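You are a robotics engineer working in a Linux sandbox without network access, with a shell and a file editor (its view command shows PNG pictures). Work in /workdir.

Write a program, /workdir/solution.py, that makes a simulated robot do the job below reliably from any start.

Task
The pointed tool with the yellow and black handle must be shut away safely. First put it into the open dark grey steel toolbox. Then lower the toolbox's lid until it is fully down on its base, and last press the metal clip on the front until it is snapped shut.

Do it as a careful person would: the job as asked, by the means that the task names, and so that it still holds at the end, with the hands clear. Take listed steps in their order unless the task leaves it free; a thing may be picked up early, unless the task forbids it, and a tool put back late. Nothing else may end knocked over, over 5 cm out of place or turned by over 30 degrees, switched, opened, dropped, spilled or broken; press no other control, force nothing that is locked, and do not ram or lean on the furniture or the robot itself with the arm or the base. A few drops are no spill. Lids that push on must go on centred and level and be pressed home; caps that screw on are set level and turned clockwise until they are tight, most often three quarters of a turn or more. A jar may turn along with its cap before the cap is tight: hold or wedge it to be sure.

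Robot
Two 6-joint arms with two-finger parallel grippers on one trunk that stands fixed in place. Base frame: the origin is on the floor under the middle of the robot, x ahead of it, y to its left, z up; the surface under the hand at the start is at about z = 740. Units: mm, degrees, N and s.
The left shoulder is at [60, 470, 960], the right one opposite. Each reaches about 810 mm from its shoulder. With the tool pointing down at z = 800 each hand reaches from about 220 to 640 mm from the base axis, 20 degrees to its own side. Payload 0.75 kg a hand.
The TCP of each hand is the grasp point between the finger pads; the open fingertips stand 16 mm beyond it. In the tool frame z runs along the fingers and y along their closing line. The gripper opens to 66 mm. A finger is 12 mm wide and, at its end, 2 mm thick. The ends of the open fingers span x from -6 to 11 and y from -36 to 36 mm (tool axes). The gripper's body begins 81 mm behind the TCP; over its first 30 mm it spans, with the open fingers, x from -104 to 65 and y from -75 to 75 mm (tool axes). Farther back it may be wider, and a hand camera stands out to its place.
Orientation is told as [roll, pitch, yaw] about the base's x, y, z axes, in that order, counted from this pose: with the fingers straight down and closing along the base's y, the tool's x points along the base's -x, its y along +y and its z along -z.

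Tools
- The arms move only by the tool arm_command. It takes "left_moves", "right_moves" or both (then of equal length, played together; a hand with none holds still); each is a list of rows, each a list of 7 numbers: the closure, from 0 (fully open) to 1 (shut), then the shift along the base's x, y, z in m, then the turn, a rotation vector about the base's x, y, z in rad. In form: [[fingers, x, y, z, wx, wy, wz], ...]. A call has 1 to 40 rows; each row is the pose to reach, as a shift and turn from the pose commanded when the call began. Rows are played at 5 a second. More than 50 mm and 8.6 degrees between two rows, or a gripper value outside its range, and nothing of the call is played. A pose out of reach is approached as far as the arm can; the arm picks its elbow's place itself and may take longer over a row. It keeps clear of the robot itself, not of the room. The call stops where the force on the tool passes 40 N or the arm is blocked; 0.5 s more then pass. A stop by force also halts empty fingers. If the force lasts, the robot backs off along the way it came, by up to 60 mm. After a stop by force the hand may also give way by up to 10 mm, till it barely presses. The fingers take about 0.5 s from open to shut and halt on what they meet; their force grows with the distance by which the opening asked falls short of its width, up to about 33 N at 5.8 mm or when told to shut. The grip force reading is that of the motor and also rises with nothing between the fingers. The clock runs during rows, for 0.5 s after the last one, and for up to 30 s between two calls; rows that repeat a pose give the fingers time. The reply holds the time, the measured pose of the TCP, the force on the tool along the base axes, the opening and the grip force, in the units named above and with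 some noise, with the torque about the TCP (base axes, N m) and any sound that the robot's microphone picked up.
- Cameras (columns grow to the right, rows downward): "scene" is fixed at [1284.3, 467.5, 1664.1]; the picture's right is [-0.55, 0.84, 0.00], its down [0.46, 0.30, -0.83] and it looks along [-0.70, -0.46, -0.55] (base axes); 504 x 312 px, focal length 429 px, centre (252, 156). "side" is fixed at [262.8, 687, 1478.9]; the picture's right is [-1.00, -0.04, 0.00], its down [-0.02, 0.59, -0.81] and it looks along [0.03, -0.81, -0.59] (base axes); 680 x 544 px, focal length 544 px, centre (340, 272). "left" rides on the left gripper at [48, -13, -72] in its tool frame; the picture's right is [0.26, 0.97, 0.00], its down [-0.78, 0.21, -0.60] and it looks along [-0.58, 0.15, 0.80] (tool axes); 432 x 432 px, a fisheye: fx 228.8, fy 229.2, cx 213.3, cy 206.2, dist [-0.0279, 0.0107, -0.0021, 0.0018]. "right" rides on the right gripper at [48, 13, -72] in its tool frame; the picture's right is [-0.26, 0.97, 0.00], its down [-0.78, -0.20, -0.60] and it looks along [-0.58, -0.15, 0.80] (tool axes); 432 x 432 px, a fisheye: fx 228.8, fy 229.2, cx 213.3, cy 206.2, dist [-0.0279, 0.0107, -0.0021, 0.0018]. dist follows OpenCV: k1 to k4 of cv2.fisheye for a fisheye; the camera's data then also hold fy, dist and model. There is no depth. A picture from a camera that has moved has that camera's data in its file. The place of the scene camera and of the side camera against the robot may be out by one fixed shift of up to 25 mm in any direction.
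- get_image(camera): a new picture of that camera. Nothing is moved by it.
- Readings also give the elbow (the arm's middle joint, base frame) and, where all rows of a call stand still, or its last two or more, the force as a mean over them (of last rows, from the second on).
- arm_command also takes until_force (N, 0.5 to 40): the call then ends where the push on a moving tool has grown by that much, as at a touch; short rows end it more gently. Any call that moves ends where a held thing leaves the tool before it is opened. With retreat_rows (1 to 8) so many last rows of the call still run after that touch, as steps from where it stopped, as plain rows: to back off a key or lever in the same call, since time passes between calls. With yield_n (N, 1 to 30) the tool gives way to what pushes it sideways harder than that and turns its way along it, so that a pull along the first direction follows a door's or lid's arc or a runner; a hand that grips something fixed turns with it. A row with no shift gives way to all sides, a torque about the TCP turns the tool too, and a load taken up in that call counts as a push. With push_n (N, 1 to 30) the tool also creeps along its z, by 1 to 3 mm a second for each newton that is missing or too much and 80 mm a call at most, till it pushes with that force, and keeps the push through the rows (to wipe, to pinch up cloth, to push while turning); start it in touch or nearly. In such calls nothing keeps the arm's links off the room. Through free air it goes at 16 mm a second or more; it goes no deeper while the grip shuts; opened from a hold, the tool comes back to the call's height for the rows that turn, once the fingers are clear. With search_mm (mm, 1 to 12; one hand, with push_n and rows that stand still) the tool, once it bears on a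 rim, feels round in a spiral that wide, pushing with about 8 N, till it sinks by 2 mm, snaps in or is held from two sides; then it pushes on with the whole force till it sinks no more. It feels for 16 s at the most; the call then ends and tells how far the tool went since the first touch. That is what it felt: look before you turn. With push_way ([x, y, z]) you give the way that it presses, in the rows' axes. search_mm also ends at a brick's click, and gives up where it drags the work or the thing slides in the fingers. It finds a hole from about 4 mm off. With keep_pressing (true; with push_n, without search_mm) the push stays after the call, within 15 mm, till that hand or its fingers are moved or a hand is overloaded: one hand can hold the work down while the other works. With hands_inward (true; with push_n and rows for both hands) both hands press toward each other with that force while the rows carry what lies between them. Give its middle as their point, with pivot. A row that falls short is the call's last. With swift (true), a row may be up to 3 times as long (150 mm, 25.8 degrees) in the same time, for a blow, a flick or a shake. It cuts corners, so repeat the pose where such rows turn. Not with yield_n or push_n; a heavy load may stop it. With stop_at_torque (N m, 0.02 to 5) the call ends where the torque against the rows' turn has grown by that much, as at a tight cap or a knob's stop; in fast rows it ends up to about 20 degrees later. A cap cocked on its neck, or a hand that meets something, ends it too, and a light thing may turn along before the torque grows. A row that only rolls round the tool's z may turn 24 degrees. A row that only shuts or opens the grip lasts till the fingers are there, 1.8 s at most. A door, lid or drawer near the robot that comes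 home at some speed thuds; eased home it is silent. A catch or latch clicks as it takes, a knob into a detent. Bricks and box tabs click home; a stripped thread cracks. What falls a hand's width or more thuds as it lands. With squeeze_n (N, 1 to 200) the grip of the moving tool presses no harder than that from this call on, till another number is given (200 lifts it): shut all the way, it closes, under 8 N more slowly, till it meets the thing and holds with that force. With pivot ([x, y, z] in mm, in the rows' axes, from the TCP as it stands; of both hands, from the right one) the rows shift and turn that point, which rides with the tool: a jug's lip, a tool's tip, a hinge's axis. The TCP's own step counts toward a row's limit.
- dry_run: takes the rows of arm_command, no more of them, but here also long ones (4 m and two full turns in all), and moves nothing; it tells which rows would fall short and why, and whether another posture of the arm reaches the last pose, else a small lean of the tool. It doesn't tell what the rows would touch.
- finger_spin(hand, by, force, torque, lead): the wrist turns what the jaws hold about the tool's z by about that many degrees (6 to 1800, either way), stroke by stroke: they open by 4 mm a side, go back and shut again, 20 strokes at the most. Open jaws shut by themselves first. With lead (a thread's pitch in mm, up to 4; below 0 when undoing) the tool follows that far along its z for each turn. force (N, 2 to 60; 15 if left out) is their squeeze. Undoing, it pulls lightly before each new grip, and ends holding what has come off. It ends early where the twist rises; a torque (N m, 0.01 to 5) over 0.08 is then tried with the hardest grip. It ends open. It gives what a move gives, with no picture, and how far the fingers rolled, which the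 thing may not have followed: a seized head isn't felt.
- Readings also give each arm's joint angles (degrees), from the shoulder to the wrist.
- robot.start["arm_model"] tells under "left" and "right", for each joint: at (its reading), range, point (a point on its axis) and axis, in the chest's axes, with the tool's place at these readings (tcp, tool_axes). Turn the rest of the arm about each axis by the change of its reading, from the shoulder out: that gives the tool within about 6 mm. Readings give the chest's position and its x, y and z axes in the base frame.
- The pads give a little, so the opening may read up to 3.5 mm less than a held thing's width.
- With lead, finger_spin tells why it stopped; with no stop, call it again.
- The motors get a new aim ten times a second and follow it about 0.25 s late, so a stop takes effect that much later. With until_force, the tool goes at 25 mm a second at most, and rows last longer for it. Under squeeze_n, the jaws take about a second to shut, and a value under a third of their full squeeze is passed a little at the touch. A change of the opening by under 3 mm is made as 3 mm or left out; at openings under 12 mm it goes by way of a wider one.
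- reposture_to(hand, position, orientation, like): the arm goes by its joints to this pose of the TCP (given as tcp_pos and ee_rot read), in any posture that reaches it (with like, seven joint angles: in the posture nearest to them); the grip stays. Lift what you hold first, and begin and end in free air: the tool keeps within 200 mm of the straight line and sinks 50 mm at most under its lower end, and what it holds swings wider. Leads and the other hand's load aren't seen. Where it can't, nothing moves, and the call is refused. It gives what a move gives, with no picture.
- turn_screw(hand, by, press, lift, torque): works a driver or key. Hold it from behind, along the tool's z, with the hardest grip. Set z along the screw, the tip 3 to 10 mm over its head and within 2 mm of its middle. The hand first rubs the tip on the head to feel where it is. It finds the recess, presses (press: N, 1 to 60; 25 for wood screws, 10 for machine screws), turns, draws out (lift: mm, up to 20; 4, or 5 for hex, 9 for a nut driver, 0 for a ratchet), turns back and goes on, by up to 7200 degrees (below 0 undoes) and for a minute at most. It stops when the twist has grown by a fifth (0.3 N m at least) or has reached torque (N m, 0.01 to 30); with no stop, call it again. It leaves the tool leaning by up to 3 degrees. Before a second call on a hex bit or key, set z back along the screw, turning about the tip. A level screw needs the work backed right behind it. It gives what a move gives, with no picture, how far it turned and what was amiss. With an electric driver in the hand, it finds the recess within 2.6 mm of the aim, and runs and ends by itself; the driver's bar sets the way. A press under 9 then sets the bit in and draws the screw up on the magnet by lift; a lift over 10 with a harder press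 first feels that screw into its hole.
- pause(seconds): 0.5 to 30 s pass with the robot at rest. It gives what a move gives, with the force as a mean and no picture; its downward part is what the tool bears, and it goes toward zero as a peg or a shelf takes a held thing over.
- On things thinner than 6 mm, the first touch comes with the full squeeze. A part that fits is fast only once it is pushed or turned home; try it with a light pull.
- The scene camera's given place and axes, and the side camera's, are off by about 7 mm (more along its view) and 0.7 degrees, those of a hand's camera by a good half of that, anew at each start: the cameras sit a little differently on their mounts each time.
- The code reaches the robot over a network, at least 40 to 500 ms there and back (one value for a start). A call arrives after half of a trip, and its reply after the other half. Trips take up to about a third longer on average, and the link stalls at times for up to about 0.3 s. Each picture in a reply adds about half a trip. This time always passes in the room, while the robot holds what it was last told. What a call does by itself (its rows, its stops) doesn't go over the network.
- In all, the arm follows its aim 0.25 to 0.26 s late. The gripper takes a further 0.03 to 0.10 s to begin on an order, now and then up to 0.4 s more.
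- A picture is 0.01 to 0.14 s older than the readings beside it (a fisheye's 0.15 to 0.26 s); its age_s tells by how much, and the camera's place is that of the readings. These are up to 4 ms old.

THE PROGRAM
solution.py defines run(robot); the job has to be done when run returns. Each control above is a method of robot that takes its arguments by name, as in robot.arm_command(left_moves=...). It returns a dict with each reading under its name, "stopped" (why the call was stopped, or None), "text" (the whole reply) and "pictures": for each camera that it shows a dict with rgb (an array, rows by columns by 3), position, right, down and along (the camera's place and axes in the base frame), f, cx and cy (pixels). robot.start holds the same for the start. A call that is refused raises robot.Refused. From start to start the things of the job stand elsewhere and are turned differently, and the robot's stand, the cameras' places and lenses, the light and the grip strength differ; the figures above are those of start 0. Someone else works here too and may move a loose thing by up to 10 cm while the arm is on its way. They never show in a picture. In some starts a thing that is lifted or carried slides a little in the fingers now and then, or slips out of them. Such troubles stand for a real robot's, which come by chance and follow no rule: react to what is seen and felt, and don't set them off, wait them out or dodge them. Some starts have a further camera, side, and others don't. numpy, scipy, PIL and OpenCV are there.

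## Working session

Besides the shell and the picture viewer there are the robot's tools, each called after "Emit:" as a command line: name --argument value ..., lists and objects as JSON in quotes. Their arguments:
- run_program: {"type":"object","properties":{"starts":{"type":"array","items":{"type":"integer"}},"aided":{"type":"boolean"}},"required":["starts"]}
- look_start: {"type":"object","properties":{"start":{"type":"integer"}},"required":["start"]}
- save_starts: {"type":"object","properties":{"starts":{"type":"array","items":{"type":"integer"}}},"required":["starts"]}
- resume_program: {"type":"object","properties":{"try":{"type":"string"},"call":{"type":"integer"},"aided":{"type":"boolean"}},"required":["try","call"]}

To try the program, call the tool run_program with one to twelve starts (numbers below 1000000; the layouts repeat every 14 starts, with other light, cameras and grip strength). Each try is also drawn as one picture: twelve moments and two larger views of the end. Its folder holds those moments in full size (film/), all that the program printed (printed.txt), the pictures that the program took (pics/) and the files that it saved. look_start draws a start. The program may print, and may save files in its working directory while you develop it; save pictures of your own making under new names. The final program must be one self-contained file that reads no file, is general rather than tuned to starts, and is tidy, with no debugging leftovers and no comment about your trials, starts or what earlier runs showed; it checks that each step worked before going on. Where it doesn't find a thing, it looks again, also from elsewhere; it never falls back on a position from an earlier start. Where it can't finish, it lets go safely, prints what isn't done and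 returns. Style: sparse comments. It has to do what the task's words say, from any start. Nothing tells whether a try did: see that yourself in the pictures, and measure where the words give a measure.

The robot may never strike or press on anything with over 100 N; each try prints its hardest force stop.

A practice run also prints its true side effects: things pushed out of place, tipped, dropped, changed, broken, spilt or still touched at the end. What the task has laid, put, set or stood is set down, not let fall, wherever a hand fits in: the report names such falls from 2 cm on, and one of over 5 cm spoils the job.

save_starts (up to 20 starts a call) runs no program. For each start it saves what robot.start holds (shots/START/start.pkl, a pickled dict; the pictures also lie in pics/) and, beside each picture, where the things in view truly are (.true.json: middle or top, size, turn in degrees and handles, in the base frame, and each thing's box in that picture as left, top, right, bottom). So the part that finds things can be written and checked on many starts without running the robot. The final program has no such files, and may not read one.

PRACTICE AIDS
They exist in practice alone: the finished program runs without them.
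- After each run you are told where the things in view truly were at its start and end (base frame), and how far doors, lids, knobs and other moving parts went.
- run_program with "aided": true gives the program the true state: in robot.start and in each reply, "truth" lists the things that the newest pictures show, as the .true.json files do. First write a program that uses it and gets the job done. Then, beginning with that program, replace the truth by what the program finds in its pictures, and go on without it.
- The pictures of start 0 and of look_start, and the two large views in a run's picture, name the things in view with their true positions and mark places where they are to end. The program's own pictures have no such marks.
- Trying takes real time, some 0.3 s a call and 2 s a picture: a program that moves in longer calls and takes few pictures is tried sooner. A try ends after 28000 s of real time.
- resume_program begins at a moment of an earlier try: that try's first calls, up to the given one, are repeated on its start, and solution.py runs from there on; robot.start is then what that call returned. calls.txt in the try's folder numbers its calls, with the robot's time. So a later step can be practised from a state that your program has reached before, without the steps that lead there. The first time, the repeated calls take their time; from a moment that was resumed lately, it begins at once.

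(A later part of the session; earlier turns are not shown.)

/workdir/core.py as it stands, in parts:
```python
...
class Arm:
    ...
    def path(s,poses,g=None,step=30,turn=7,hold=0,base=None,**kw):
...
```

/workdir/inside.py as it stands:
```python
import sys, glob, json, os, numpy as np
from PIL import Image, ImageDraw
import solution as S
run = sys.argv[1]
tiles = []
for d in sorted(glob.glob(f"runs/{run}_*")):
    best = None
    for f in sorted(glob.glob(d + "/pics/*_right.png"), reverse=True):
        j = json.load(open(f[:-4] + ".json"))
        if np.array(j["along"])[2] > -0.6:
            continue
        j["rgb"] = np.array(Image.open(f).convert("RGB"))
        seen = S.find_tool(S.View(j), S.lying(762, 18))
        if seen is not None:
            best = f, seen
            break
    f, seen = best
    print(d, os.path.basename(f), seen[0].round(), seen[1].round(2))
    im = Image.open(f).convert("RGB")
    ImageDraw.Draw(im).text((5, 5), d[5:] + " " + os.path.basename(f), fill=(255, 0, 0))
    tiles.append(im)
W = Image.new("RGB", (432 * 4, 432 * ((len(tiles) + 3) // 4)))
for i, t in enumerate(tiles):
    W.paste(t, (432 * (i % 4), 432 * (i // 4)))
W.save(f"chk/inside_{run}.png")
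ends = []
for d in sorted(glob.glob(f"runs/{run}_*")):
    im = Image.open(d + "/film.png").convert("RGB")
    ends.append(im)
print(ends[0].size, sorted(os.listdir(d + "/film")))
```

View /workdir/chk/extra_043.png

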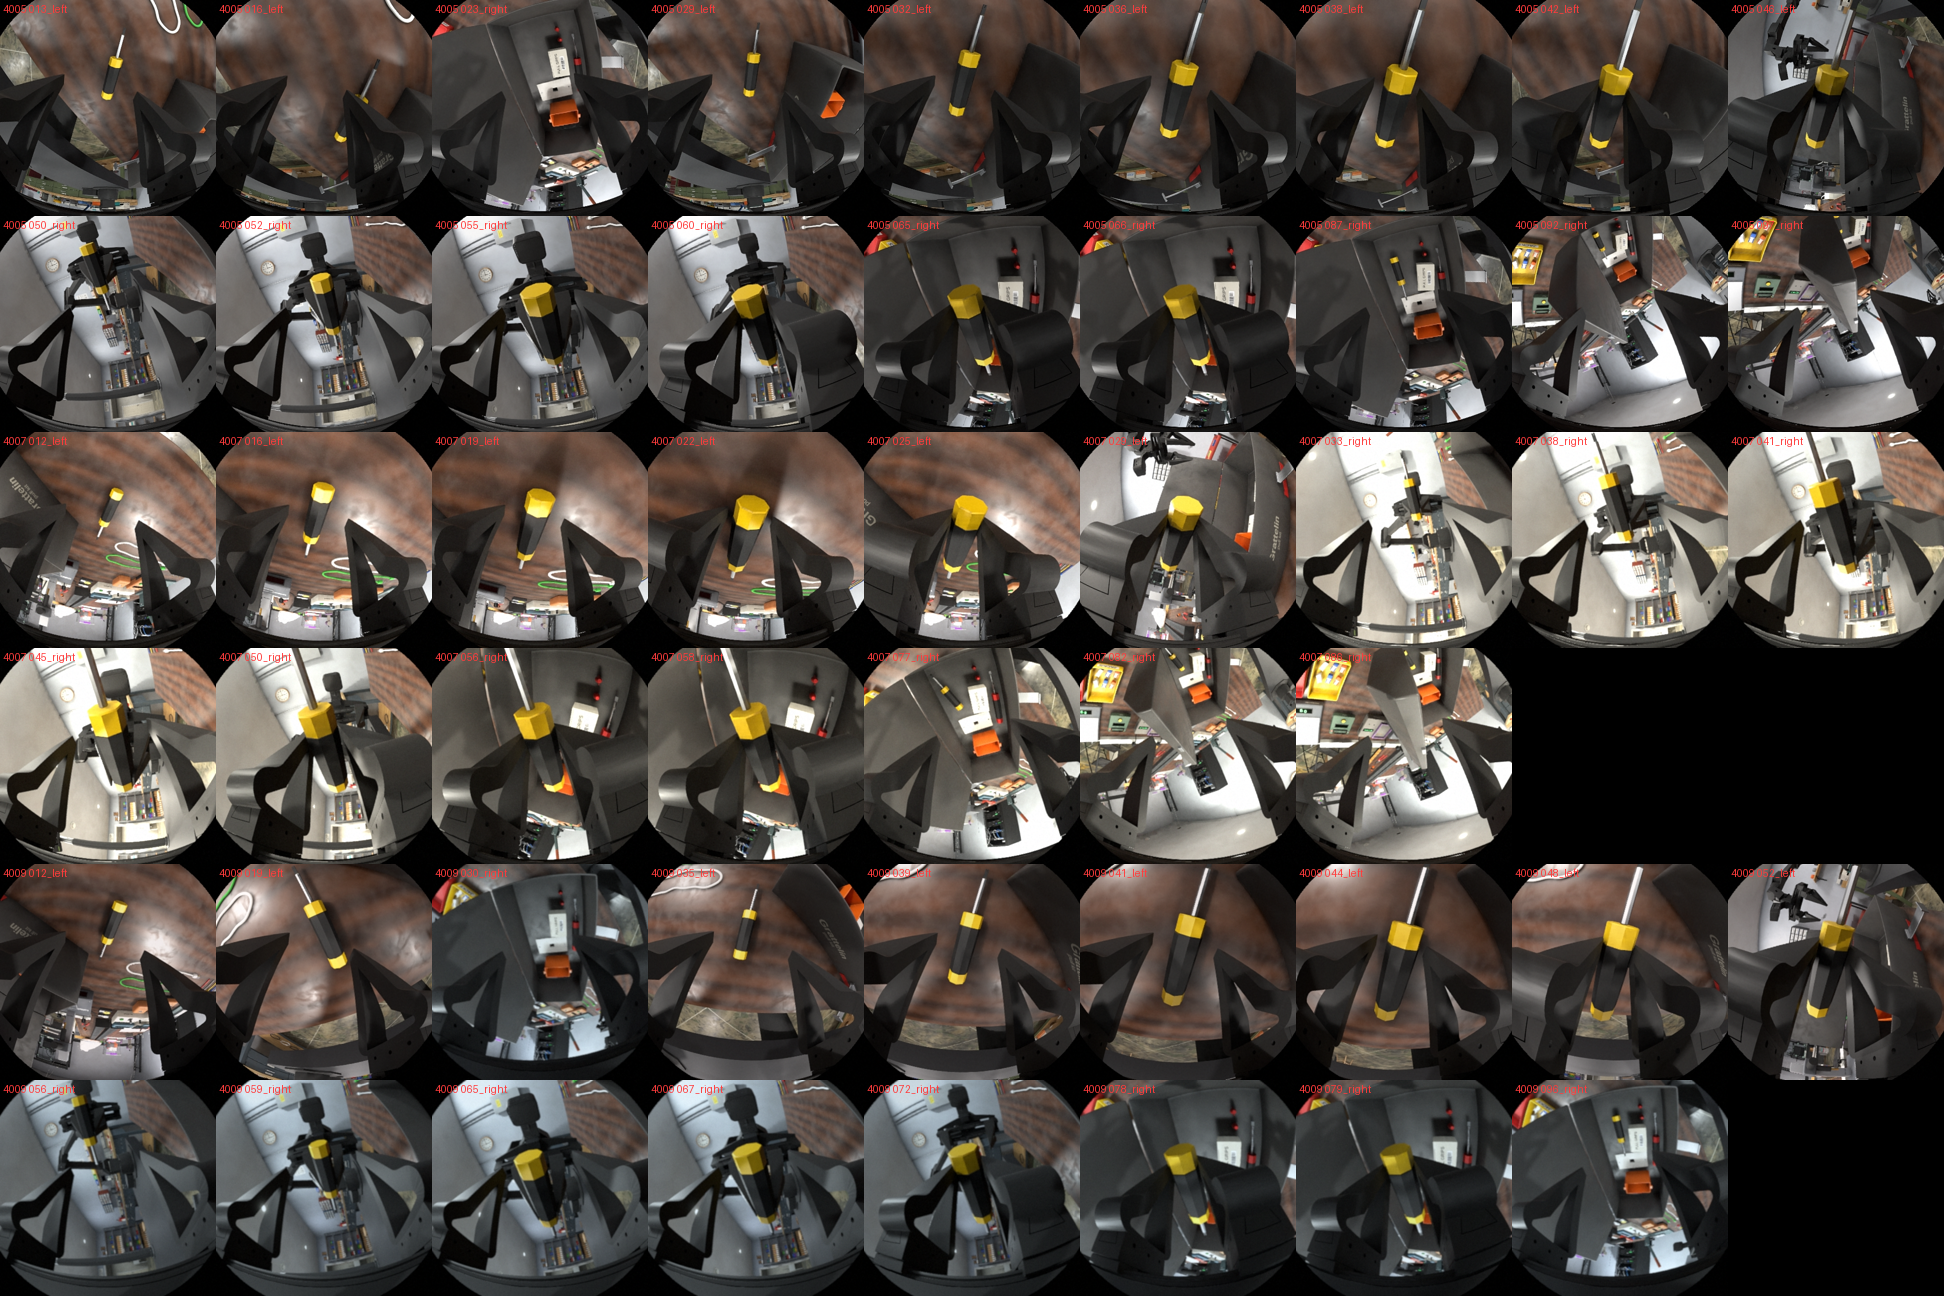

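Emit:
run_program --starts '[4016,4017,5104,5207,5310,5413,5516,5619,5722,5825,5928,6031]'

```text
start 4016: the program ran to its end; ended at 319 s after 153 calls; force stops 0; side effects: none; picture: runs/044_start4016/film.png
truly, at the start (base frame, mm): punch-down tool middle [447.0, 160.0, 752.0], turned -158.0 degrees; steel toolbox middle [533.0, -140.0, 807.0], turned -125.0 degrees; steel toolbox lid middle [663.0, -231.0, 970.0], turned to 105.0 degrees (shut 0.0, open 105.0); toolbox latch middle [369.0, -105.0, 809.0], turned to 70.0 degrees (shut 0.0, open 70.0); wire nut middle [404.0, -262.0, 755.0], turned -119.0 degrees; wire nut middle [423.0, -234.0, 755.0], turned -124.0 degrees; pull grip box middle [476.0, -192.0, 764.0], turned -127.0 degrees; screwdriver middle [440.0, -144.0, 756.0], turned -126.0 degrees
truly, at the end (base frame, mm): steel toolbox middle [532.0, -140.0, 807.0], turned -125.0 degrees; steel toolbox lid middle [532.0, -140.0, 904.0], turned to -0.0 degrees (shut 0.0, open 105.0); toolbox latch middle [400.0, -126.0, 846.0], turned to 0.0 degrees (shut 0.0, open 70.0); white test lead middle [601.0, 324.0, 743.0]
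truly, parts that move: steel toolbox lid turns from 0 (shut) to 105 (open) degrees: 105 at the start, -0 to 105 on the way, -0 at the end; toolbox latch turns from 0 (shut) to 70 (open) degrees: 70 at the start, 0 to 70 on the way, 0 at the end; insert press power switch turns from -24 (shut) to 24 (open) degrees: -24 at the start, -24 to -24 on the way, -24 at the end; cable tester test button slides from 0 (shut) to 3 (open) mm: -0 at the start, -0 to -0 on the way, -0 at the end; insert press handle slides from 0 (shut) to 62 (open) mm: -0 at the start, -0 to -0 on the way, -0 at the end; white lead first plug latch tab turns from 0 (shut) to 7 (open) degrees: -0 at the start, -0 to -0 on the way, -0 at the end; cell tester test button slides from 0 (shut) to 3 (open) mm: -0 at the start, -0 to -0 on the way, -0 at the end

start 4017: the program ran to its end; ended at 268 s after 128 calls; force stops 0; side effects: none; picture: runs/044_start4017/film.png
truly, at the start (base frame, mm): punch-down tool middle [421.0, 246.0, 752.0], turned 106.0 degrees; steel toolbox middle [446.0, -102.0, 807.0], turned -108.0 degrees; steel toolbox lid middle [597.0, -152.0, 970.0], turned to 105.0 degrees (shut 0.0, open 105.0); toolbox latch middle [279.0, -116.0, 809.0], turned to 70.0 degrees (shut 0.0, open 70.0); outlet box middle [478.0, -5.0, 778.0], turned -108.0 degrees; screwdriver middle [358.0, -133.0, 756.0], turned -109.0 degrees; wire nut middle [358.0, -256.0, 755.0], turned -102.0 degrees; wire nut middle [368.0, -224.0, 755.0], turned -107.0 degrees; cable tie roll middle [489.0, 67.0, 753.0], turned -109.0 degrees; pull grip box middle [407.0, -169.0, 764.0], turned -110.0 degrees
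truly, at the end (base frame, mm): steel toolbox middle [440.0, -103.0, 807.0], turned -109.0 degrees; steel toolbox lid middle [440.0, -103.0, 904.0], turned to -0.0 degrees (shut 0.0, open 105.0); toolbox latch middle [309.0, -125.0, 846.0], turned to 0.0 degrees (shut 0.0, open 70.0); keystone jack middle [566.0, -420.0, 755.0], turned -98.0 degrees; keystone jack middle [567.0, -451.0, 755.0], turned -107.0 degrees; white test lead middle [551.0, 374.0, 743.0]; white lead second plug middle [532.0, 523.0, 746.0], turned 0.0 degrees; keystone jack middle [571.0, -487.0, 755.0], turned -114.0 degrees; white lead first plug middle [572.0, 498.0, 746.0], turned 0.0 degrees; keystone jack middle [618.0, -422.0, 755.0], turned -108.0 degrees; keystone jack middle [616.0, -455.0, 755.0], turned -97.0 degrees; jacks bin middle [615.0, -460.0, 762.0], turned -90.0 degrees
truly, parts that move: steel toolbox lid turns from 0 (shut) to 105 (open) degrees: 105 at the start, -0 to 105 on the way, -0 at the end; toolbox latch turns from 0 (shut) to 70 (open) degrees: 70 at the start, -0 to 70 on the way, 0 at the end; insert press power switch turns from -24 (shut) to 24 (open) degrees: -24 at the start, -24 to -24 on the way, -24 at the end; insert press handle slides from 0 (shut) to 62 (open) mm: -0 at the start, -0 to -0 on the way, -0 at the end; cell tester test button slides from 0 (shut) to 3 (open) mm: -0 at the start, -0 to -0 on the way, -0 at the end

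start 5104: the program ran to its end; ended at 278 s after 149 calls; force stops 0; side effects: none; picture: runs/044_start5104/film.png
truly, at the start (base frame, mm): punch-down tool middle [412.0, 256.0, 752.0], turned 7.0 degrees; steel toolbox middle [483.0, -40.0, 807.0], turned -125.0 degrees; steel toolbox lid middle [613.0, -131.0, 970.0], turned to 105.0 degrees (shut 0.0, open 105.0); toolbox latch middle [319.0, -5.0, 809.0], turned to 70.0 degrees (shut 0.0, open 70.0); wire nut middle [354.0, -162.0, 755.0], turned -119.0 degrees; wire nut middle [373.0, -134.0, 755.0], turned -124.0 degrees; pull grip box middle [426.0, -92.0, 764.0], turned -127.0 degrees; screwdriver middle [390.0, -44.0, 756.0], turned -126.0 degrees; outlet box middle [542.0, 44.0, 778.0], turned -125.0 degrees
truly, at the end (base frame, mm): punch-down tool middle [465.0, -141.0, 756.0], turned 54.0 degrees; steel toolbox middle [482.0, -40.0, 807.0], turned -125.0 degrees; steel toolbox lid middle [482.0, -40.0, 904.0], turned to -0.0 degrees (shut 0.0, open 105.0); toolbox latch middle [351.0, -26.0, 846.0], turned to 0.0 degrees (shut 0.0, open 70.0); wire nut middle [353.0, -162.0, 755.0], turned -119.0 degrees; white test lead middle [551.0, 424.0, 743.0]; keystone jack middle [566.0, -370.0, 755.0], turned -98.0 degrees; keystone jack middle [567.0, -401.0, 755.0], turned -107.0 degrees; keystone jack middle [571.0, -437.0, 755.0], turned -114.0 degrees; wire nut middle [372.0, -133.0, 755.0], turned -124.0 degrees; white lead second plug middle [532.0, 573.0, 746.0], turned 0.0 degrees; keystone jack middle [616.0, -405.0, 755.0], turned -97.0 degrees; white lead first plug middle [572.0, 548.0, 746.0], turned 0.0 degrees; jacks bin middle [615.0, -410.0, 762.0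], turned -90.0 degrees; keystone jack middle [618.0, -372.0, 755.0], turned -108.0 degrees; keystone jack middle [620.0, -441.0, 755.0], turned -65.0 degrees
truly, parts that move: steel toolbox lid turns from 0 (shut) to 105 (open) degrees: 105 at the start, -0 to 105 on the way, -0 at the end; toolbox latch turns from 0 (shut) to 70 (open) degrees: 70 at the start, -0 to 70 on the way, 0 at the end; insert press power switch turns from -24 (shut) to 24 (open) degrees: -24 at the start, -24 to -24 on the way, -24 at the end; insert press handle slides from 0 (shut) to 62 (open) mm: -0 at the start, -0 to -0 on the way, -0 at the end; cell tester test button slides from 0 (shut) to 3 (open) mm: -0 at the start, -0 to -0 on the way, -0 at the end

start 5207: the program ran to its end; ended at 279 s after 131 calls; force stops 0; side effects: none; picture: runs/044_start5207/film.png
truly, at the start (base frame, mm): punch-down tool middle [421.0, 246.0, 752.0], turned 106.0 degrees; steel toolbox middle [446.0, -102.0, 807.0], turned -108.0 degrees; steel toolbox lid middle [597.0, -152.0, 970.0], turned to 105.0 degrees (shut 0.0, open 105.0); toolbox latch middle [279.0, -116.0, 809.0], turned to 70.0 degrees (shut 0.0, open 70.0); pull grip box middle [407.0, -169.0, 764.0], turned -110.0 degrees; wire nut middle [358.0, -256.0, 755.0], turned -102.0 degrees; screwdriver middle [358.0, -133.0, 756.0], turned -109.0 degrees
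truly, at the end (base frame, mm): steel toolbox middle [439.0, -102.0, 807.0], turned -110.0 degrees; steel toolbox lid middle [439.0, -102.0, 904.0], turned to -0.0 degrees (shut 0.0, open 105.0); toolbox latch middle [309.0, -125.0, 846.0], turned to 0.0 degrees (shut 0.0, open 70.0); keystone jack middle [566.0, -420.0, 755.0], turned -98.0 degrees; white test lead middle [551.0, 374.0, 743.0]; keystone jack middle [567.0, -451.0, 755.0], turned -107.0 degrees; keystone jack middle [571.0, -487.0, 755.0], turned -114.0 degrees; white lead first plug middle [572.0, 498.0, 746.0], turned 0.0 degrees; keystone jack middle [618.0, -422.0, 755.0], turned -108.0 degrees; keystone jack middle [616.0, -455.0, 755.0], turned -97.0 degrees; jacks bin middle [615.0, -460.0, 762.0], turned -90.0 degrees
truly, parts that move: steel toolbox lid turns from 0 (shut) to 105 (open) degrees: 105 at the start, -0 to 105 on the way, -0 at the end; toolbox latch turns from 0 (shut) to 70 (open) degrees: 70 at the start, -0 to 70 on the way, 0 at the end; insert press handle slides from 0 (shut) to 62 (open) mm: -0 at the start, -0 to -0 on the way, -0 at the end; cell tester test button slides from 0 (shut) to 3 (open) mm: -0 at the start, -0 to -0 on the way, -0 at the end

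start 5310: the program ran to its end; ended at 287 s after 151 calls; force stops 2, the hardest at 40 N; side effects: none; picture: runs/044_start5310/film.png
truly, at the start (base frame, mm): punch-down tool middle [408.0, 221.0, 752.0], turned 153.0 degrees; steel toolbox middle [457.0, -105.0, 807.0], turned -97.0 degrees; steel toolbox lid middle [615.0, -124.0, 970.0], turned to 105.0 degrees (shut 0.0, open 105.0); toolbox latch middle [296.0, -152.0, 809.0], turned to 70.0 degrees (shut 0.0, open 70.0); screwdriver middle [377.0, -153.0, 756.0], turned -98.0 degrees; pull grip box middle [432.0, -178.0, 764.0], turned -99.0 degrees; wire nut middle [405.0, -240.0, 755.0], turned -96.0 degrees; wire nut middle [402.0, -274.0, 755.0], turned -90.0 degrees; outlet box middle [469.0, -3.0, 778.0], turned -97.0 degrees; cable tie roll middle [465.0, 70.0, 753.0], turned -98.0 degrees; wall plate middle [474.0, -87.0, 747.0], turned -94.0 degrees
truly, at the end (base frame, mm): punch-down tool middle [485.0, -199.0, 756.0], turned 83.0 degrees; steel toolbox middle [458.0, -106.0, 807.0], turned -96.0 degrees; steel toolbox lid middle [458.0, -106.0, 904.0], turned to -0.0 degrees (shut 0.0, open 105.0); toolbox latch middle [336.0, -157.0, 846.0], turned to 0.0 degrees (shut 0.0, open 70.0); wire nut middle [403.0, -274.0, 755.0], turned -90.0 degrees; wire nut middle [406.0, -240.0, 755.0], turned -95.0 degrees; pull grip box middle [433.0, -179.0, 764.0], turned -99.0 degrees; keystone jack middle [566.0, -420.0, 755.0], turned -98.0 degrees; white test lead middle [551.0, 374.0, 743.0]; keystone jack middle [567.0, -451.0, 755.0], turned -107.0 degrees; white lead second plug middle [532.0, 523.0, 746.0], turned 0.0 degrees; keystone jack middle [571.0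, -487.0, 755.0], turned -114.0 degrees; screwdriver middle [379.0, -154.0, 756.0], turned -98.0 degrees; white lead first plug middle [572.0, 498.0, 746.0], turned 0.0 degrees; keystone jack middle [618.0, -422.0, 755.0], turned -108.0 degrees; keystone jack middle [616.0, -454.0, 755.0], turned -97.0 degrees
truly, parts that move: steel toolbox lid turns from 0 (shut) to 105 (open) degrees: 105 at the start, -0 to 105 on the way, -0 at the end; toolbox latch turns from 0 (shut) to 70 (open) degrees: 70 at the start, 0 to 70 on the way, 0 at the end; white lead first plug latch tab turns from 0 (shut) to 7 (open) degrees: -0 at the start, -0 to -0 on the way, -0 at the end; insert press power switch turns from -24 (shut) to 24 (open) degrees: -24 at the start, -24 to -24 on the way, -24 at the end; insert press handle slides from 0 (shut) to 62 (open) mm: -0 at the start, -0 to -0 on the way, -0 at the end; cell tester test button slides from 0 (shut) to 3 (open) mm: -0 at the start, -0 to -0 on the way, -0 at the end

start 5413: the program ran to its end; ended at 267 s after 137 calls; force stops 0; side effects: none; picture: runs/044_start5413/film.png
truly, at the start (base frame, mm): punch-down tool middle [413.0, 198.0, 752.0], turned 121.0 degrees; steel toolbox middle [483.0, -140.0, 807.0], turned -125.0 degrees; steel toolbox lid middle [613.0, -231.0, 970.0], turned to 105.0 degrees (shut 0.0, open 105.0); toolbox latch middle [319.0, -105.0, 809.0], turned to 70.0 degrees (shut 0.0, open 70.0); wire nut middle [354.0, -262.0, 755.0], turned -119.0 degrees; wire nut middle [373.0, -234.0, 755.0], turned -124.0 degrees; pull grip box middle [426.0, -192.0, 764.0], turned -127.0 degrees; white lead second plug middle [532.0, 473.0, 746.0], turned 0.0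 degrees; screwdriver middle [390.0, -144.0, 756.0], turned -126.0 degrees; white lead first plug middle [572.0, 448.0, 746.0], turned 0.0 degrees; green lead second plug middle [602.0, 473.0, 746.0], turned 0.0 degrees; white test lead middle [551.0, 324.0, 743.0]; cable stub middle [590.0, 582.0, 746.0], turned -85.0 degrees
truly, at the end (base frame, mm): steel toolbox middle [468.0, -140.0, 807.0], turned -127.0 degrees; steel toolbox lid middle [468.0, -140.0, 904.0], turned to -0.0 degrees (shut 0.0, open 105.0); toolbox latch middle [337.0, -122.0, 846.0], turned to 0.0 degrees (shut 0.0, open 70.0); white lead second plug middle [532.0, 473.0, 746.0], turned 0.0 degrees; keystone jack middle [566.0, -470.0, 755.0], turned -98.0 degrees; white test lead middle [551.0, 324.0, 743.0]; white lead first plug middle [572.0, 448.0, 746.0], turned 0.0 degrees; keystone jack middle [567.0, -501.0, 755.0], turned -107.0 degrees; keystone jack middle [571.0, -537.0, 755.0], turned -114.0 degrees; green lead second plug middle [602.0, 473.0, 746.0], turned 0.0 degrees; keystone jack middle [618.0, -472.0, 755.0], turned -108.0 degrees
truly, parts that move: steel toolbox lid turns from 0 (shut) to 105 (open) degrees: 105 at the start, -0 to 105 on the way, -0 at the end; toolbox latch turns from 0 (shut) to 70 (open) degrees: 70 at the start, -0 to 70 on the way, 0 at the end; white lead first plug latch tab turns from 0 (shut) to 7 (open) degrees: -0 at the start, -0 to -0 on the way, -0 at the end; white lead second plug latch tab turns from 0 (shut) to 7 (open) degrees: -0 at the start, -0 to -0 on the way, -0 at the end; insert press handle slides from 0 (shut) to 62 (open) mm: -0 at the start, -0 to -0 on the way, -0 at the end; insert press power switch turns from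 -24 (shut) to 24 (open) degrees: -24 at the start, -24 to -24 on the way, -24 at the end; cell tester test button slides from 0 (shut) to 3 (open) mm: -0 at the start, -0 to -0 on the way, -0 at the end

start 5516: the program ran to its end; ended at 248 s after 128 calls; force stops 0; side effects: none; picture: runs/044_start5516/film.png
truly, at the start (base frame, mm): punch-down tool middle [398.0, 190.0, 752.0], turned 131.0 degrees; steel toolbox middle [483.0, -140.0, 807.0], turned -125.0 degrees; steel toolbox lid middle [613.0, -231.0, 970.0], turned to 105.0 degrees (shut 0.0, open 105.0); toolbox latch middle [319.0, -105.0, 809.0], turned to 70.0 degrees (shut 0.0, open 70.0); wire nut middle [354.0, -262.0, 755.0], turned -119.0 degrees; wire nut middle [373.0, -234.0, 755.0], turned -124.0 degrees; pull grip box middle [426.0, -192.0, 764.0], turned -127.0 degrees; screwdriver middle [390.0, -144.0, 756.0], turned -126.0 degrees
truly, at the end (base frame, mm): punch-down tool middle [483.0, -244.0, 756.0], turned 54.0 degrees; steel toolbox middle [482.0, -141.0, 807.0], turned -125.0 degrees; steel toolbox lid middle [482.0, -141.0, 904.0], turned to -0.0 degrees (shut 0.0, open 105.0); toolbox latch middle [350.0, -129.0, 846.0], turned to 0.0 degrees (shut 0.0, open 70.0); wire nut middle [353.0, -264.0, 755.0], turned -119.0 degrees; pull grip box middle [425.0, -194.0, 764.0], turned -127.0 degrees; white lead second plug middle [532.0, 473.0, 746.0], turned 0.0 degrees; keystone jack middle [566.0, -470.0, 755.0], turned -98.0 degrees; white test lead middle [551.0, 324.0, 743.0]; keystone jack middle [567.0, -501.0, 755.0], turned -107.0 degrees; white lead first plug middle [572.0, 448.0, 746.0], turned 0.0 degrees; keystone jack middle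 [571.0, -537.0, 755.0], turned -114.0 degrees; screwdriver middle [389.0, -146.0, 756.0], turned -126.0 degrees; green lead second plug middle [602.0, 473.0, 746.0], turned 0.0 degrees; keystone jack middle [618.0, -472.0, 755.0], turned -108.0 degrees
truly, parts that move: steel toolbox lid turns from 0 (shut) to 105 (open) degrees: 105 at the start, -0 to 105 on the way, -0 at the end; toolbox latch turns from 0 (shut) to 70 (open) degrees: 70 at the start, -0 to 70 on the way, 0 at the end; white lead first plug latch tab turns from 0 (shut) to 7 (open) degrees: -0 at the start, -0 to -0 on the way, -0 at the end; insert press power switch turns from -24 (shut) to 24 (open) degrees: -24 at the start, -24 to -24 on the way, -24 at the end; insert press handle slides from 0 (shut) to 62 (open) mm: -0 at the start, -0 to -0 on the way, -0 at the end; cell tester test button slides from 0 (shut) to 3 (open) mm: -0 at the start, -0 to -0 on the way, -0 at the end

start 5619: the program ran to its end; ended at 303 s after 129 calls; force stops 1, the hardest at 40 N; side effects: none; picture: runs/044_start5619/film.png
truly, at the start (base frame, mm): punch-down tool middle [460.0, 194.0, 752.0], turned -7.0 degrees; steel toolbox middle [483.0, -90.0, 807.0], turned -125.0 degrees; steel toolbox lid middle [613.0, -181.0, 970.0], turned to 105.0 degrees (shut 0.0, open 105.0); toolbox latch middle [319.0, -55.0, 809.0], turned to 70.0 degrees (shut 0.0, open 70.0); wire nut middle [354.0, -212.0, 755.0], turned -119.0 degrees; wire nut middle [373.0, -184.0, 755.0], turned -124.0 degrees; pull grip box middle [426.0, -142.0, 764.0], turned -127.0 degrees; screwdriver middle [390.0, -94.0, 756.0], turned -126.0 degrees
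truly, at the end (base frame, mm): punch-down tool middle [456.0, -172.0, 756.0], turned 55.0 degrees; steel toolbox middle [481.0, -90.0, 807.0], turned -128.0 degrees; steel toolbox lid middle [481.0, -90.0, 904.0], turned to -0.0 degrees (shut 0.0, open 105.0); toolbox latch middle [350.0, -71.0, 846.0], turned to 0.0 degrees (shut 0.0, open 70.0); keystone jack middle [566.0, -420.0, 755.0], turned -98.0 degrees; white test lead middle [551.0, 374.0, 743.0]; keystone jack middle [567.0, -451.0, 755.0], turned -107.0 degrees; white lead second plug middle [532.0, 523.0, 746.0], turned 0.0 degrees; keystone jack middle [571.0, -487.0, 755.0], turned -114.0 degrees; pull grip box middle [422.0, -140.0, 764.0], turned -130.0 degrees; white lead first plug middle [572.0, 498.0, 746.0], turned 0.0 degrees; keystone jack middle [618.0, -422.0, 755.0], turned -108.0 degrees; keystone jack middle [616.0, -455.0, 755.0], turned -97.0 degrees; jacks bin middle [615.0, -460.0, 762.0], turned -90.0 degrees
truly, parts that move: steel toolbox lid turns from 0 (shut) to 105 (open) degrees: 105 at the start, -0 to 105 on the way, -0 at the end; toolbox latch turns from 0 (shut) to 70 (open) degrees: 70 at the start, 0 to 70 on the way, 0 at the end; insert press power switch turns from -24 (shut) to 24 (open) degrees: -24 at the start, -24 to -24 on the way, -24 at the end; insert press handle slides from 0 (shut) to 62 (open) mm: -0 at the start, -0 to -0 on the way, -0 at the end; cell tester test button slides from 0 (shut) to 3 (open) mm: -0 at the start, -0 to -0 on the way, -0 at the end

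start 5722: the program ran to its end; ended at 253 s after 127 calls; force stops 0; side effects: none; picture: runs/044_start5722/film.png
truly, at the start (base frame, mm): punch-down tool middle [471.0, 273.0, 752.0], turned 159.0 degrees; steel toolbox middle [533.0, -40.0, 807.0], turned -125.0 degrees; steel toolbox lid middle [663.0, -131.0, 970.0], turned to 105.0 degrees (shut 0.0, open 105.0); toolbox latch middle [369.0, -5.0, 809.0], turned to 70.0 degrees (shut 0.0, open 70.0); wire nut middle [404.0, -162.0, 755.0], turned -119.0 degrees; wire nut middle [423.0, -134.0, 755.0], turned -124.0 degrees; pull grip box middle [476.0, -92.0, 764.0], turned -127.0 degrees; screwdriver middle [440.0, -44.0, 756.0], turned -126.0 degrees
truly, at the end (base frame, mm): punch-down tool middle [504.0, -130.0, 756.0], turned 56.0 degrees; steel toolbox middle [524.0, -38.0, 807.0], turned -127.0 degrees; steel toolbox lid middle [524.0, -38.0, 904.0], turned to -0.0 degrees (shut 0.0, open 105.0); toolbox latch middle [393.0, -20.0, 846.0], turned to 0.0 degrees (shut 0.0, open 70.0); wire nut middle [391.0, -156.0, 755.0], turned -121.0 degrees; white test lead middle [601.0, 424.0, 743.0]; wire nut middle [411.0, -128.0, 755.0], turned -126.0 degrees; keystone jack middle [616.0, -370.0, 755.0], turned -98.0 degrees; keystone jack middle [617.0, -401.0, 755.0], turned -107.0 degrees; keystone jack middle [621.0, -438.0, 755.0], turned -114.0 degrees
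truly, parts that move: steel toolbox lid turns from 0 (shut) to 105 (open) degrees: 105 at the start, -0 to 105 on the way, -0 at the end; toolbox latch turns from 0 (shut) to 70 (open) degrees: 70 at the start, -0 to 70 on the way, 0 at the end; white lead second plug latch tab turns from 0 (shut) to 7 (open) degrees: -0 at the start, -0 to -0 on the way, -0 at the end; white lead first plug latch tab turns from 0 (shut) to 7 (open) degrees: -0 at the start, -0 to -0 on the way, -0 at the end; insert press handle slides from 0 (shut) to 62 (open) mm: -0 at the start, -0 to -0 on the way, -0 at the end; cell tester test button slides from 0 (shut) to 3 (open) mm: -0 at the start, -0 to -0 on the way, -0 at the end; insert press power switch turns from -24 (shut) to 24 (open) degrees: -24 at the start, -24 to -24 on the way, -24 at the end

start 5825: the program ran to its end; ended at 406 s after 178 calls; force stops 0; side effects: none; picture: runs/044_start5825/film.png
truly, at the start (base frame, mm): punch-down tool middle [409.0, 193.0, 752.0], turned 50.0 degrees; steel toolbox middle [483.0, -140.0, 807.0], turned -125.0 degrees; steel toolbox lid middle [613.0, -231.0, 970.0], turned to 105.0 degrees (shut 0.0, open 105.0); toolbox latch middle [319.0, -105.0, 809.0], turned to 70.0 degrees (shut 0.0, open 70.0); wire nut middle [373.0, -234.0, 755.0], turned -124.0 degrees; pull grip box middle [426.0, -192.0, 764.0], turned -127.0 degrees; wire nut middle [354.0, -262.0, 755.0], turned -119.0 degrees; screwdriver middle [390.0, -144.0, 756.0], turned -126.0 degrees; wall plate middle [506.0, -132.0, 747.0], turned -123.0 degrees; outlet box middle [542.0, -56.0, 778.0], turned -125.0 degrees
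truly, at the end (base frame, mm): punch-down tool middle [460.0, -227.0, 756.0], turned 54.0 degrees; steel toolbox middle [477.0, -139.0, 807.0], turned -126.0 degrees; steel toolbox lid middle [477.0, -139.0, 904.0], turned to -0.0 degrees (shut 0.0, open 105.0); toolbox latch middle [346.0, -123.0, 846.0], turned to 0.0 degrees (shut 0.0, open 70.0); pull grip box middle [420.0, -189.0, 764.0], turned -128.0 degrees; keystone jack middle [566.0, -470.0, 755.0], turned -98.0 degrees; keystone jack middle [567.0, -501.0, 755.0], turned -107.0 degrees; white test lead middle [551.0, 324.0, 743.0]; keystone jack middle [571.0, -537.0, 755.0], turned -114.0 degrees; keystone jack middle [618.0, -472.0, 755.0], turned -108.0 degrees; keystone jack middle [616.0, -505.0, 755.0], turned -97.0 degrees
truly, parts that move: steel toolbox lid turns from 0 (shut) to 105 (open) degrees: 105 at the start, -0 to 105 on the way, -0 at the end; toolbox latch turns from 0 (shut) to 70 (open) degrees: 70 at the start, -0 to 70 on the way, 0 at the end; insert press power switch turns from -24 (shut) to 24 (open) degrees: -24 at the start, -24 to -24 on the way, -24 at the end; insert press handle slides from 0 (shut) to 62 (open) mm: -0 at the start, -0 to -0 on the way, -0 at the end; cell tester test button slides from 0 (shut) to 3 (open) mm: -0 at the start, -0 to -0 on the way, -0 at the end

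start 5928: the program ran to its end; ended at 299 s after 145 calls; force stops 0; side effects: none; picture: runs/044_start5928/film.png
truly, at the start (base frame, mm): punch-down tool middle [379.0, 269.0, 752.0], turned 167.0 degrees; steel toolbox middle [483.0, -40.0, 807.0], turned -125.0 degrees; steel toolbox lid middle [613.0, -131.0, 970.0], turned to 105.0 degrees (shut 0.0, open 105.0); toolbox latch middle [319.0, -5.0, 809.0], turned to 70.0 degrees (shut 0.0, open 70.0); wire nut middle [354.0, -162.0, 755.0], turned -119.0 degrees; wire nut middle [373.0, -134.0, 755.0], turned -124.0 degrees; pull grip box middle [426.0, -92.0, 764.0], turned -127.0 degrees; screwdriver middle [390.0, -44.0, 756.0], turned -126.0 degrees; outlet box middle [542.0, 44.0, 778.0], turned -125.0 degrees
truly, at the end (base frame, mm): punch-down tool middle [458.0, -141.0, 756.0], turned 53.0 degrees; steel toolbox middle [475.0, -38.0, 807.0], turned -127.0 degrees; steel toolbox lid middle [475.0, -38.0, 904.0], turned to -0.0 degrees (shut 0.0, open 105.0); toolbox latch middle [343.0, -21.0, 846.0], turned to 0.0 degrees (shut 0.0, open 70.0); white test lead middle [551.0, 424.0, 743.0]; keystone jack middle [566.0, -370.0, 755.0], turned -98.0 degrees; keystone jack middle [567.0, -401.0, 755.0], turned -107.0 degrees; keystone jack middle [571.0, -437.0, 755.0], turned -114.0 degrees; white lead first plug middle [572.0, 548.0, 746.0], turned 0.0 degrees; keystone jack middle [616.0, -405.0, 755.0], turned -97.0 degrees; jacks bin middle [615.0, -410.0, 762.0], turned -90.0 degrees; keystone jack middle [618.0, -372.0, 755.0], turned -108.0 degrees; keystone jack middle [620.0, -441.0, 755.0], turned -65.0 degrees; green test lead middle [621.0, 424.0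, 743.0]
truly, parts that move: steel toolbox lid turns from 0 (shut) to 105 (open) degrees: 105 at the start, -0 to 105 on the way, -0 at the end; toolbox latch turns from 0 (shut) to 70 (open) degrees: 70 at the start, -0 to 70 on the way, 0 at the end; insert press handle slides from 0 (shut) to 62 (open) mm: -0 at the start, -0 to -0 on the way, -0 at the end; cell tester test button slides from 0 (shut) to 3 (open) mm: -0 at the start, -0 to -0 on the way, -0 at the end

start 6031: the program ran to its end; ended at 275 s after 130 calls; force stops 1, the hardest at 40 N; side effects: none; picture: runs/044_start6031/film.png
truly, at the start (base frame, mm): punch-down tool middle [469.0, 219.0, 752.0], turned 3.0 degrees; steel toolbox middle [533.0, -90.0, 807.0], turned -125.0 degrees; steel toolbox lid middle [663.0, -181.0, 970.0], turned to 105.0 degrees (shut 0.0, open 105.0); toolbox latch middle [369.0, -55.0, 809.0], turned to 70.0 degrees (shut 0.0, open 70.0); wire nut middle [404.0, -212.0, 755.0], turned -119.0 degrees; wire nut middle [423.0, -184.0, 755.0], turned -124.0 degrees; pull grip box middle [476.0, -142.0, 764.0], turned -127.0 degrees; screwdriver middle [440.0, -94.0, 756.0], turned -126.0 degrees
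truly, at the end (base frame, mm): steel toolbox middle [532.0, -91.0, 807.0], turned -128.0 degrees; steel toolbox lid middle [532.0, -91.0, 904.0], turned to -0.0 degrees (shut 0.0, open 105.0); toolbox latch middle [401.0, -72.0, 846.0], turned to 0.0 degrees (shut 0.0, open 70.0); white test lead middle [601.0, 374.0, 743.0]; white lead second plug middle [582.0, 523.0, 746.0], turned 0.0 degrees; keystone jack middle [616.0, -420.0, 755.0], turned -98.0 degrees; keystone jack middle [617.0, -451.0, 755.0], turned -107.0 degrees
truly, parts that move: steel toolbox lid turns from 0 (shut) to 105 (open) degrees: 105 at the start, -0 to 105 on the way, -0 at the end; toolbox latch turns from 0 (shut) to 70 (open) degrees: 70 at the start, -0 to 70 on the way, 0 at the end; insert press power switch turns from -24 (shut) to 24 (open) degrees: -24 at the start, -24 to -24 on the way, -24 at the end; insert press handle slides from 0 (shut) to 62 (open) mm: -0 at the start, -0 to -0 on the way, -0 at the end; cell tester test button slides from 0 (shut) to 3 (open) mm: -0 at the start, -0 to -0 on the way, -0 at the end
```

```bash
cd /workdir && for d in runs/044_*; do echo -n "$(basename $d):$(wc -c < $d/printed.txt) "; done; echo; python3 inside.py 044; for s in 4016 5104 5310 5825 5928 5413; do echo "== $s"; ls runs/044_start$s/pics/*.png | xargs -n1 basename | sed 's/.png//;s/_left/L/;s/_right/R/;s/_scene/c/;s/_side/s/' | tr '\n' ' '; echo; done
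python3 - <<'EOF'
from PIL import Image, ImageDraw
import glob, os
rows=[]
for s,hi in ((4016,80),(5104,75),(5825,125),(5928,75)):
    fs=[f for f in sorted(glob.glob(f"runs/044_start{s}/pics/*.png")) if ("left" in f or "right" in f) and 10<=int(os.path.basename(f)[:3])<=hi]
    rows.append((s,fs))
T=180
n=10
H=sum((len(fs)+n-1)//n for _,fs in rows)
W=Image.new("RGB",(T*n,T*H))
r=0
for s,fs in rows:
    for i,f in enumerate(fs):
        im=Image.open(f).convert("RGB").resize((T,T))
        ImageDraw.Draw(im).text((3,3),f"{s} {os.path.basename(f)[:-4]}",fill=(255,60,60))
        W.paste(im,(T*(i%n),T*(r+i//n)))
    r+=(len(fs)+n-1)//n
W.save("chk/extra_044.png"); print(W.size)
EOF
```

```text
044_start4016:0 044_start4017:0 044_start5104:0 044_start5207:0 044_start5310:0 044_start5413:0 044_start5516:0 044_start5619:0 044_start5722:0 044_start5825:0 044_start5928:0 044_start6031:0 
runs/044_start4016 100_right.png [ 519. -257.  761.] [0.59 0.8  0.01]
runs/044_start4017 072_right.png [ 456. -247.  756.] [ 0.2   0.98 -0.01]
runs/044_start5104 083_right.png [ 449. -168.  748.] [ 0.61  0.79 -0.01]
runs/044_start5207 075_right.png [ 470. -247.  752.] [ 0.22  0.98 -0.01]
runs/044_start5310 070_right.png [ 478. -242.  755.] [ 0.04  1.   -0.03]
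runs/044_start5413 069_right.png [ 455. -292.  764.] [ 0.59  0.81 -0.01]
runs/044_start5516 068_right.png [ 460. -257.  759.] [ 0.61  0.79 -0.  ]
runs/044_start5619 075_right.png [ 421. -176.  754.] [0.6  0.8  0.01]
runs/044_start5722 068_right.png [ 487. -144.  755.] [0.55 0.83 0.01]
runs/044_start5825 135_right.png [ 439. -233.  763.] [0.58 0.82 0.01]
runs/044_start5928 086_right.png [ 470. -169.  755.] [ 0.53  0.85 -0.  ]
runs/044_start6031 067_right.png [ 486. -183.  767.] [0.61 0.79 0.02]
(1280, 1000) ['00_0s.png', '01_14s.png', '02_35s.png', '03_57s.png', '04_82s.png', '05_102s.png', '06_114s.png', '07_138s.png', '08_167s.png', '09_198s.png', '10_235s.png', '11_275s.png']
== 4016
000L 000R 000c 000s 001c 002s 003L 005R 008s 009R 010c 012L 015L 017L 019L 029s 030R 033s 034R 035c 039L 044L 046L 048L 052L 056L 060R 064R 066R 071R 076s 077R 078R 099s 100R 104s 105R 107R 129R 132s 133R 143s 144R 148s 149R 163s 164L 177L 
== 5104
000L 000R 000c 000s 001c 002s 003L 005R 008c 009R 010c 013L 016L 022L 025L 027L 031L 034L 038R 040R 046R 050R 055R 060c 061R 062R 082c 083R 088c 089R 092R 117R 119c 120L 133c 134L 136c 137R 149c 150L 170L 
== 5310
000L 000R 000c 000s 001c 002s 003L 005R 008c 009R 010c 012L 015L 017L 019L 023L 027L 031R 034R 036R 041R 046c 047R 048R 069c 070R 074c 075R 077R 094R 096c 097R 108c 109R 111c 112R 129c 130L 141L 147c 148R 162c 163L 174L 
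== 5825
000L 000R 000c 000s 001c 002s 003L 005R 008c 009R 010c 014L 018L 022L 024L 032c 033R 037c 038R 039c 041L 045L 048L 051L 060c 061R 065c 066R 067c 069L 073L 076L 079L 082L 085L 090R 095R 097R 103R 108R 113c 114R 115R 134c 135R 138c 139R 141R 162R 165c 166R 178c 179R 182c 183R 193c 194L 203L 
== 5928
000L 000R 000c 000s 001c 002s 003L 005R 008c 009R 010c 012L 015L 020c 021R 022c 024L 028L 030L 033L 038L 042L 046R 048R 051R 056R 060c 061R 062R 085c 086R 091c 092R 095R 121R 124c 125L 138c 139L 141c 142R 151c 152L 168L 
== 5413
000L 000R 000c 000s 001c 002s 003L 005R 008s 009R 010c 012L 016L 018L 020L 024L 028L 032R 035R 038R 043R 047s 048R 049R 068s 069R 073s 074R 078R 106R 109s 112R 122s 123R 127s 128R 141s 142L 160L 
(1800, 1620)
```

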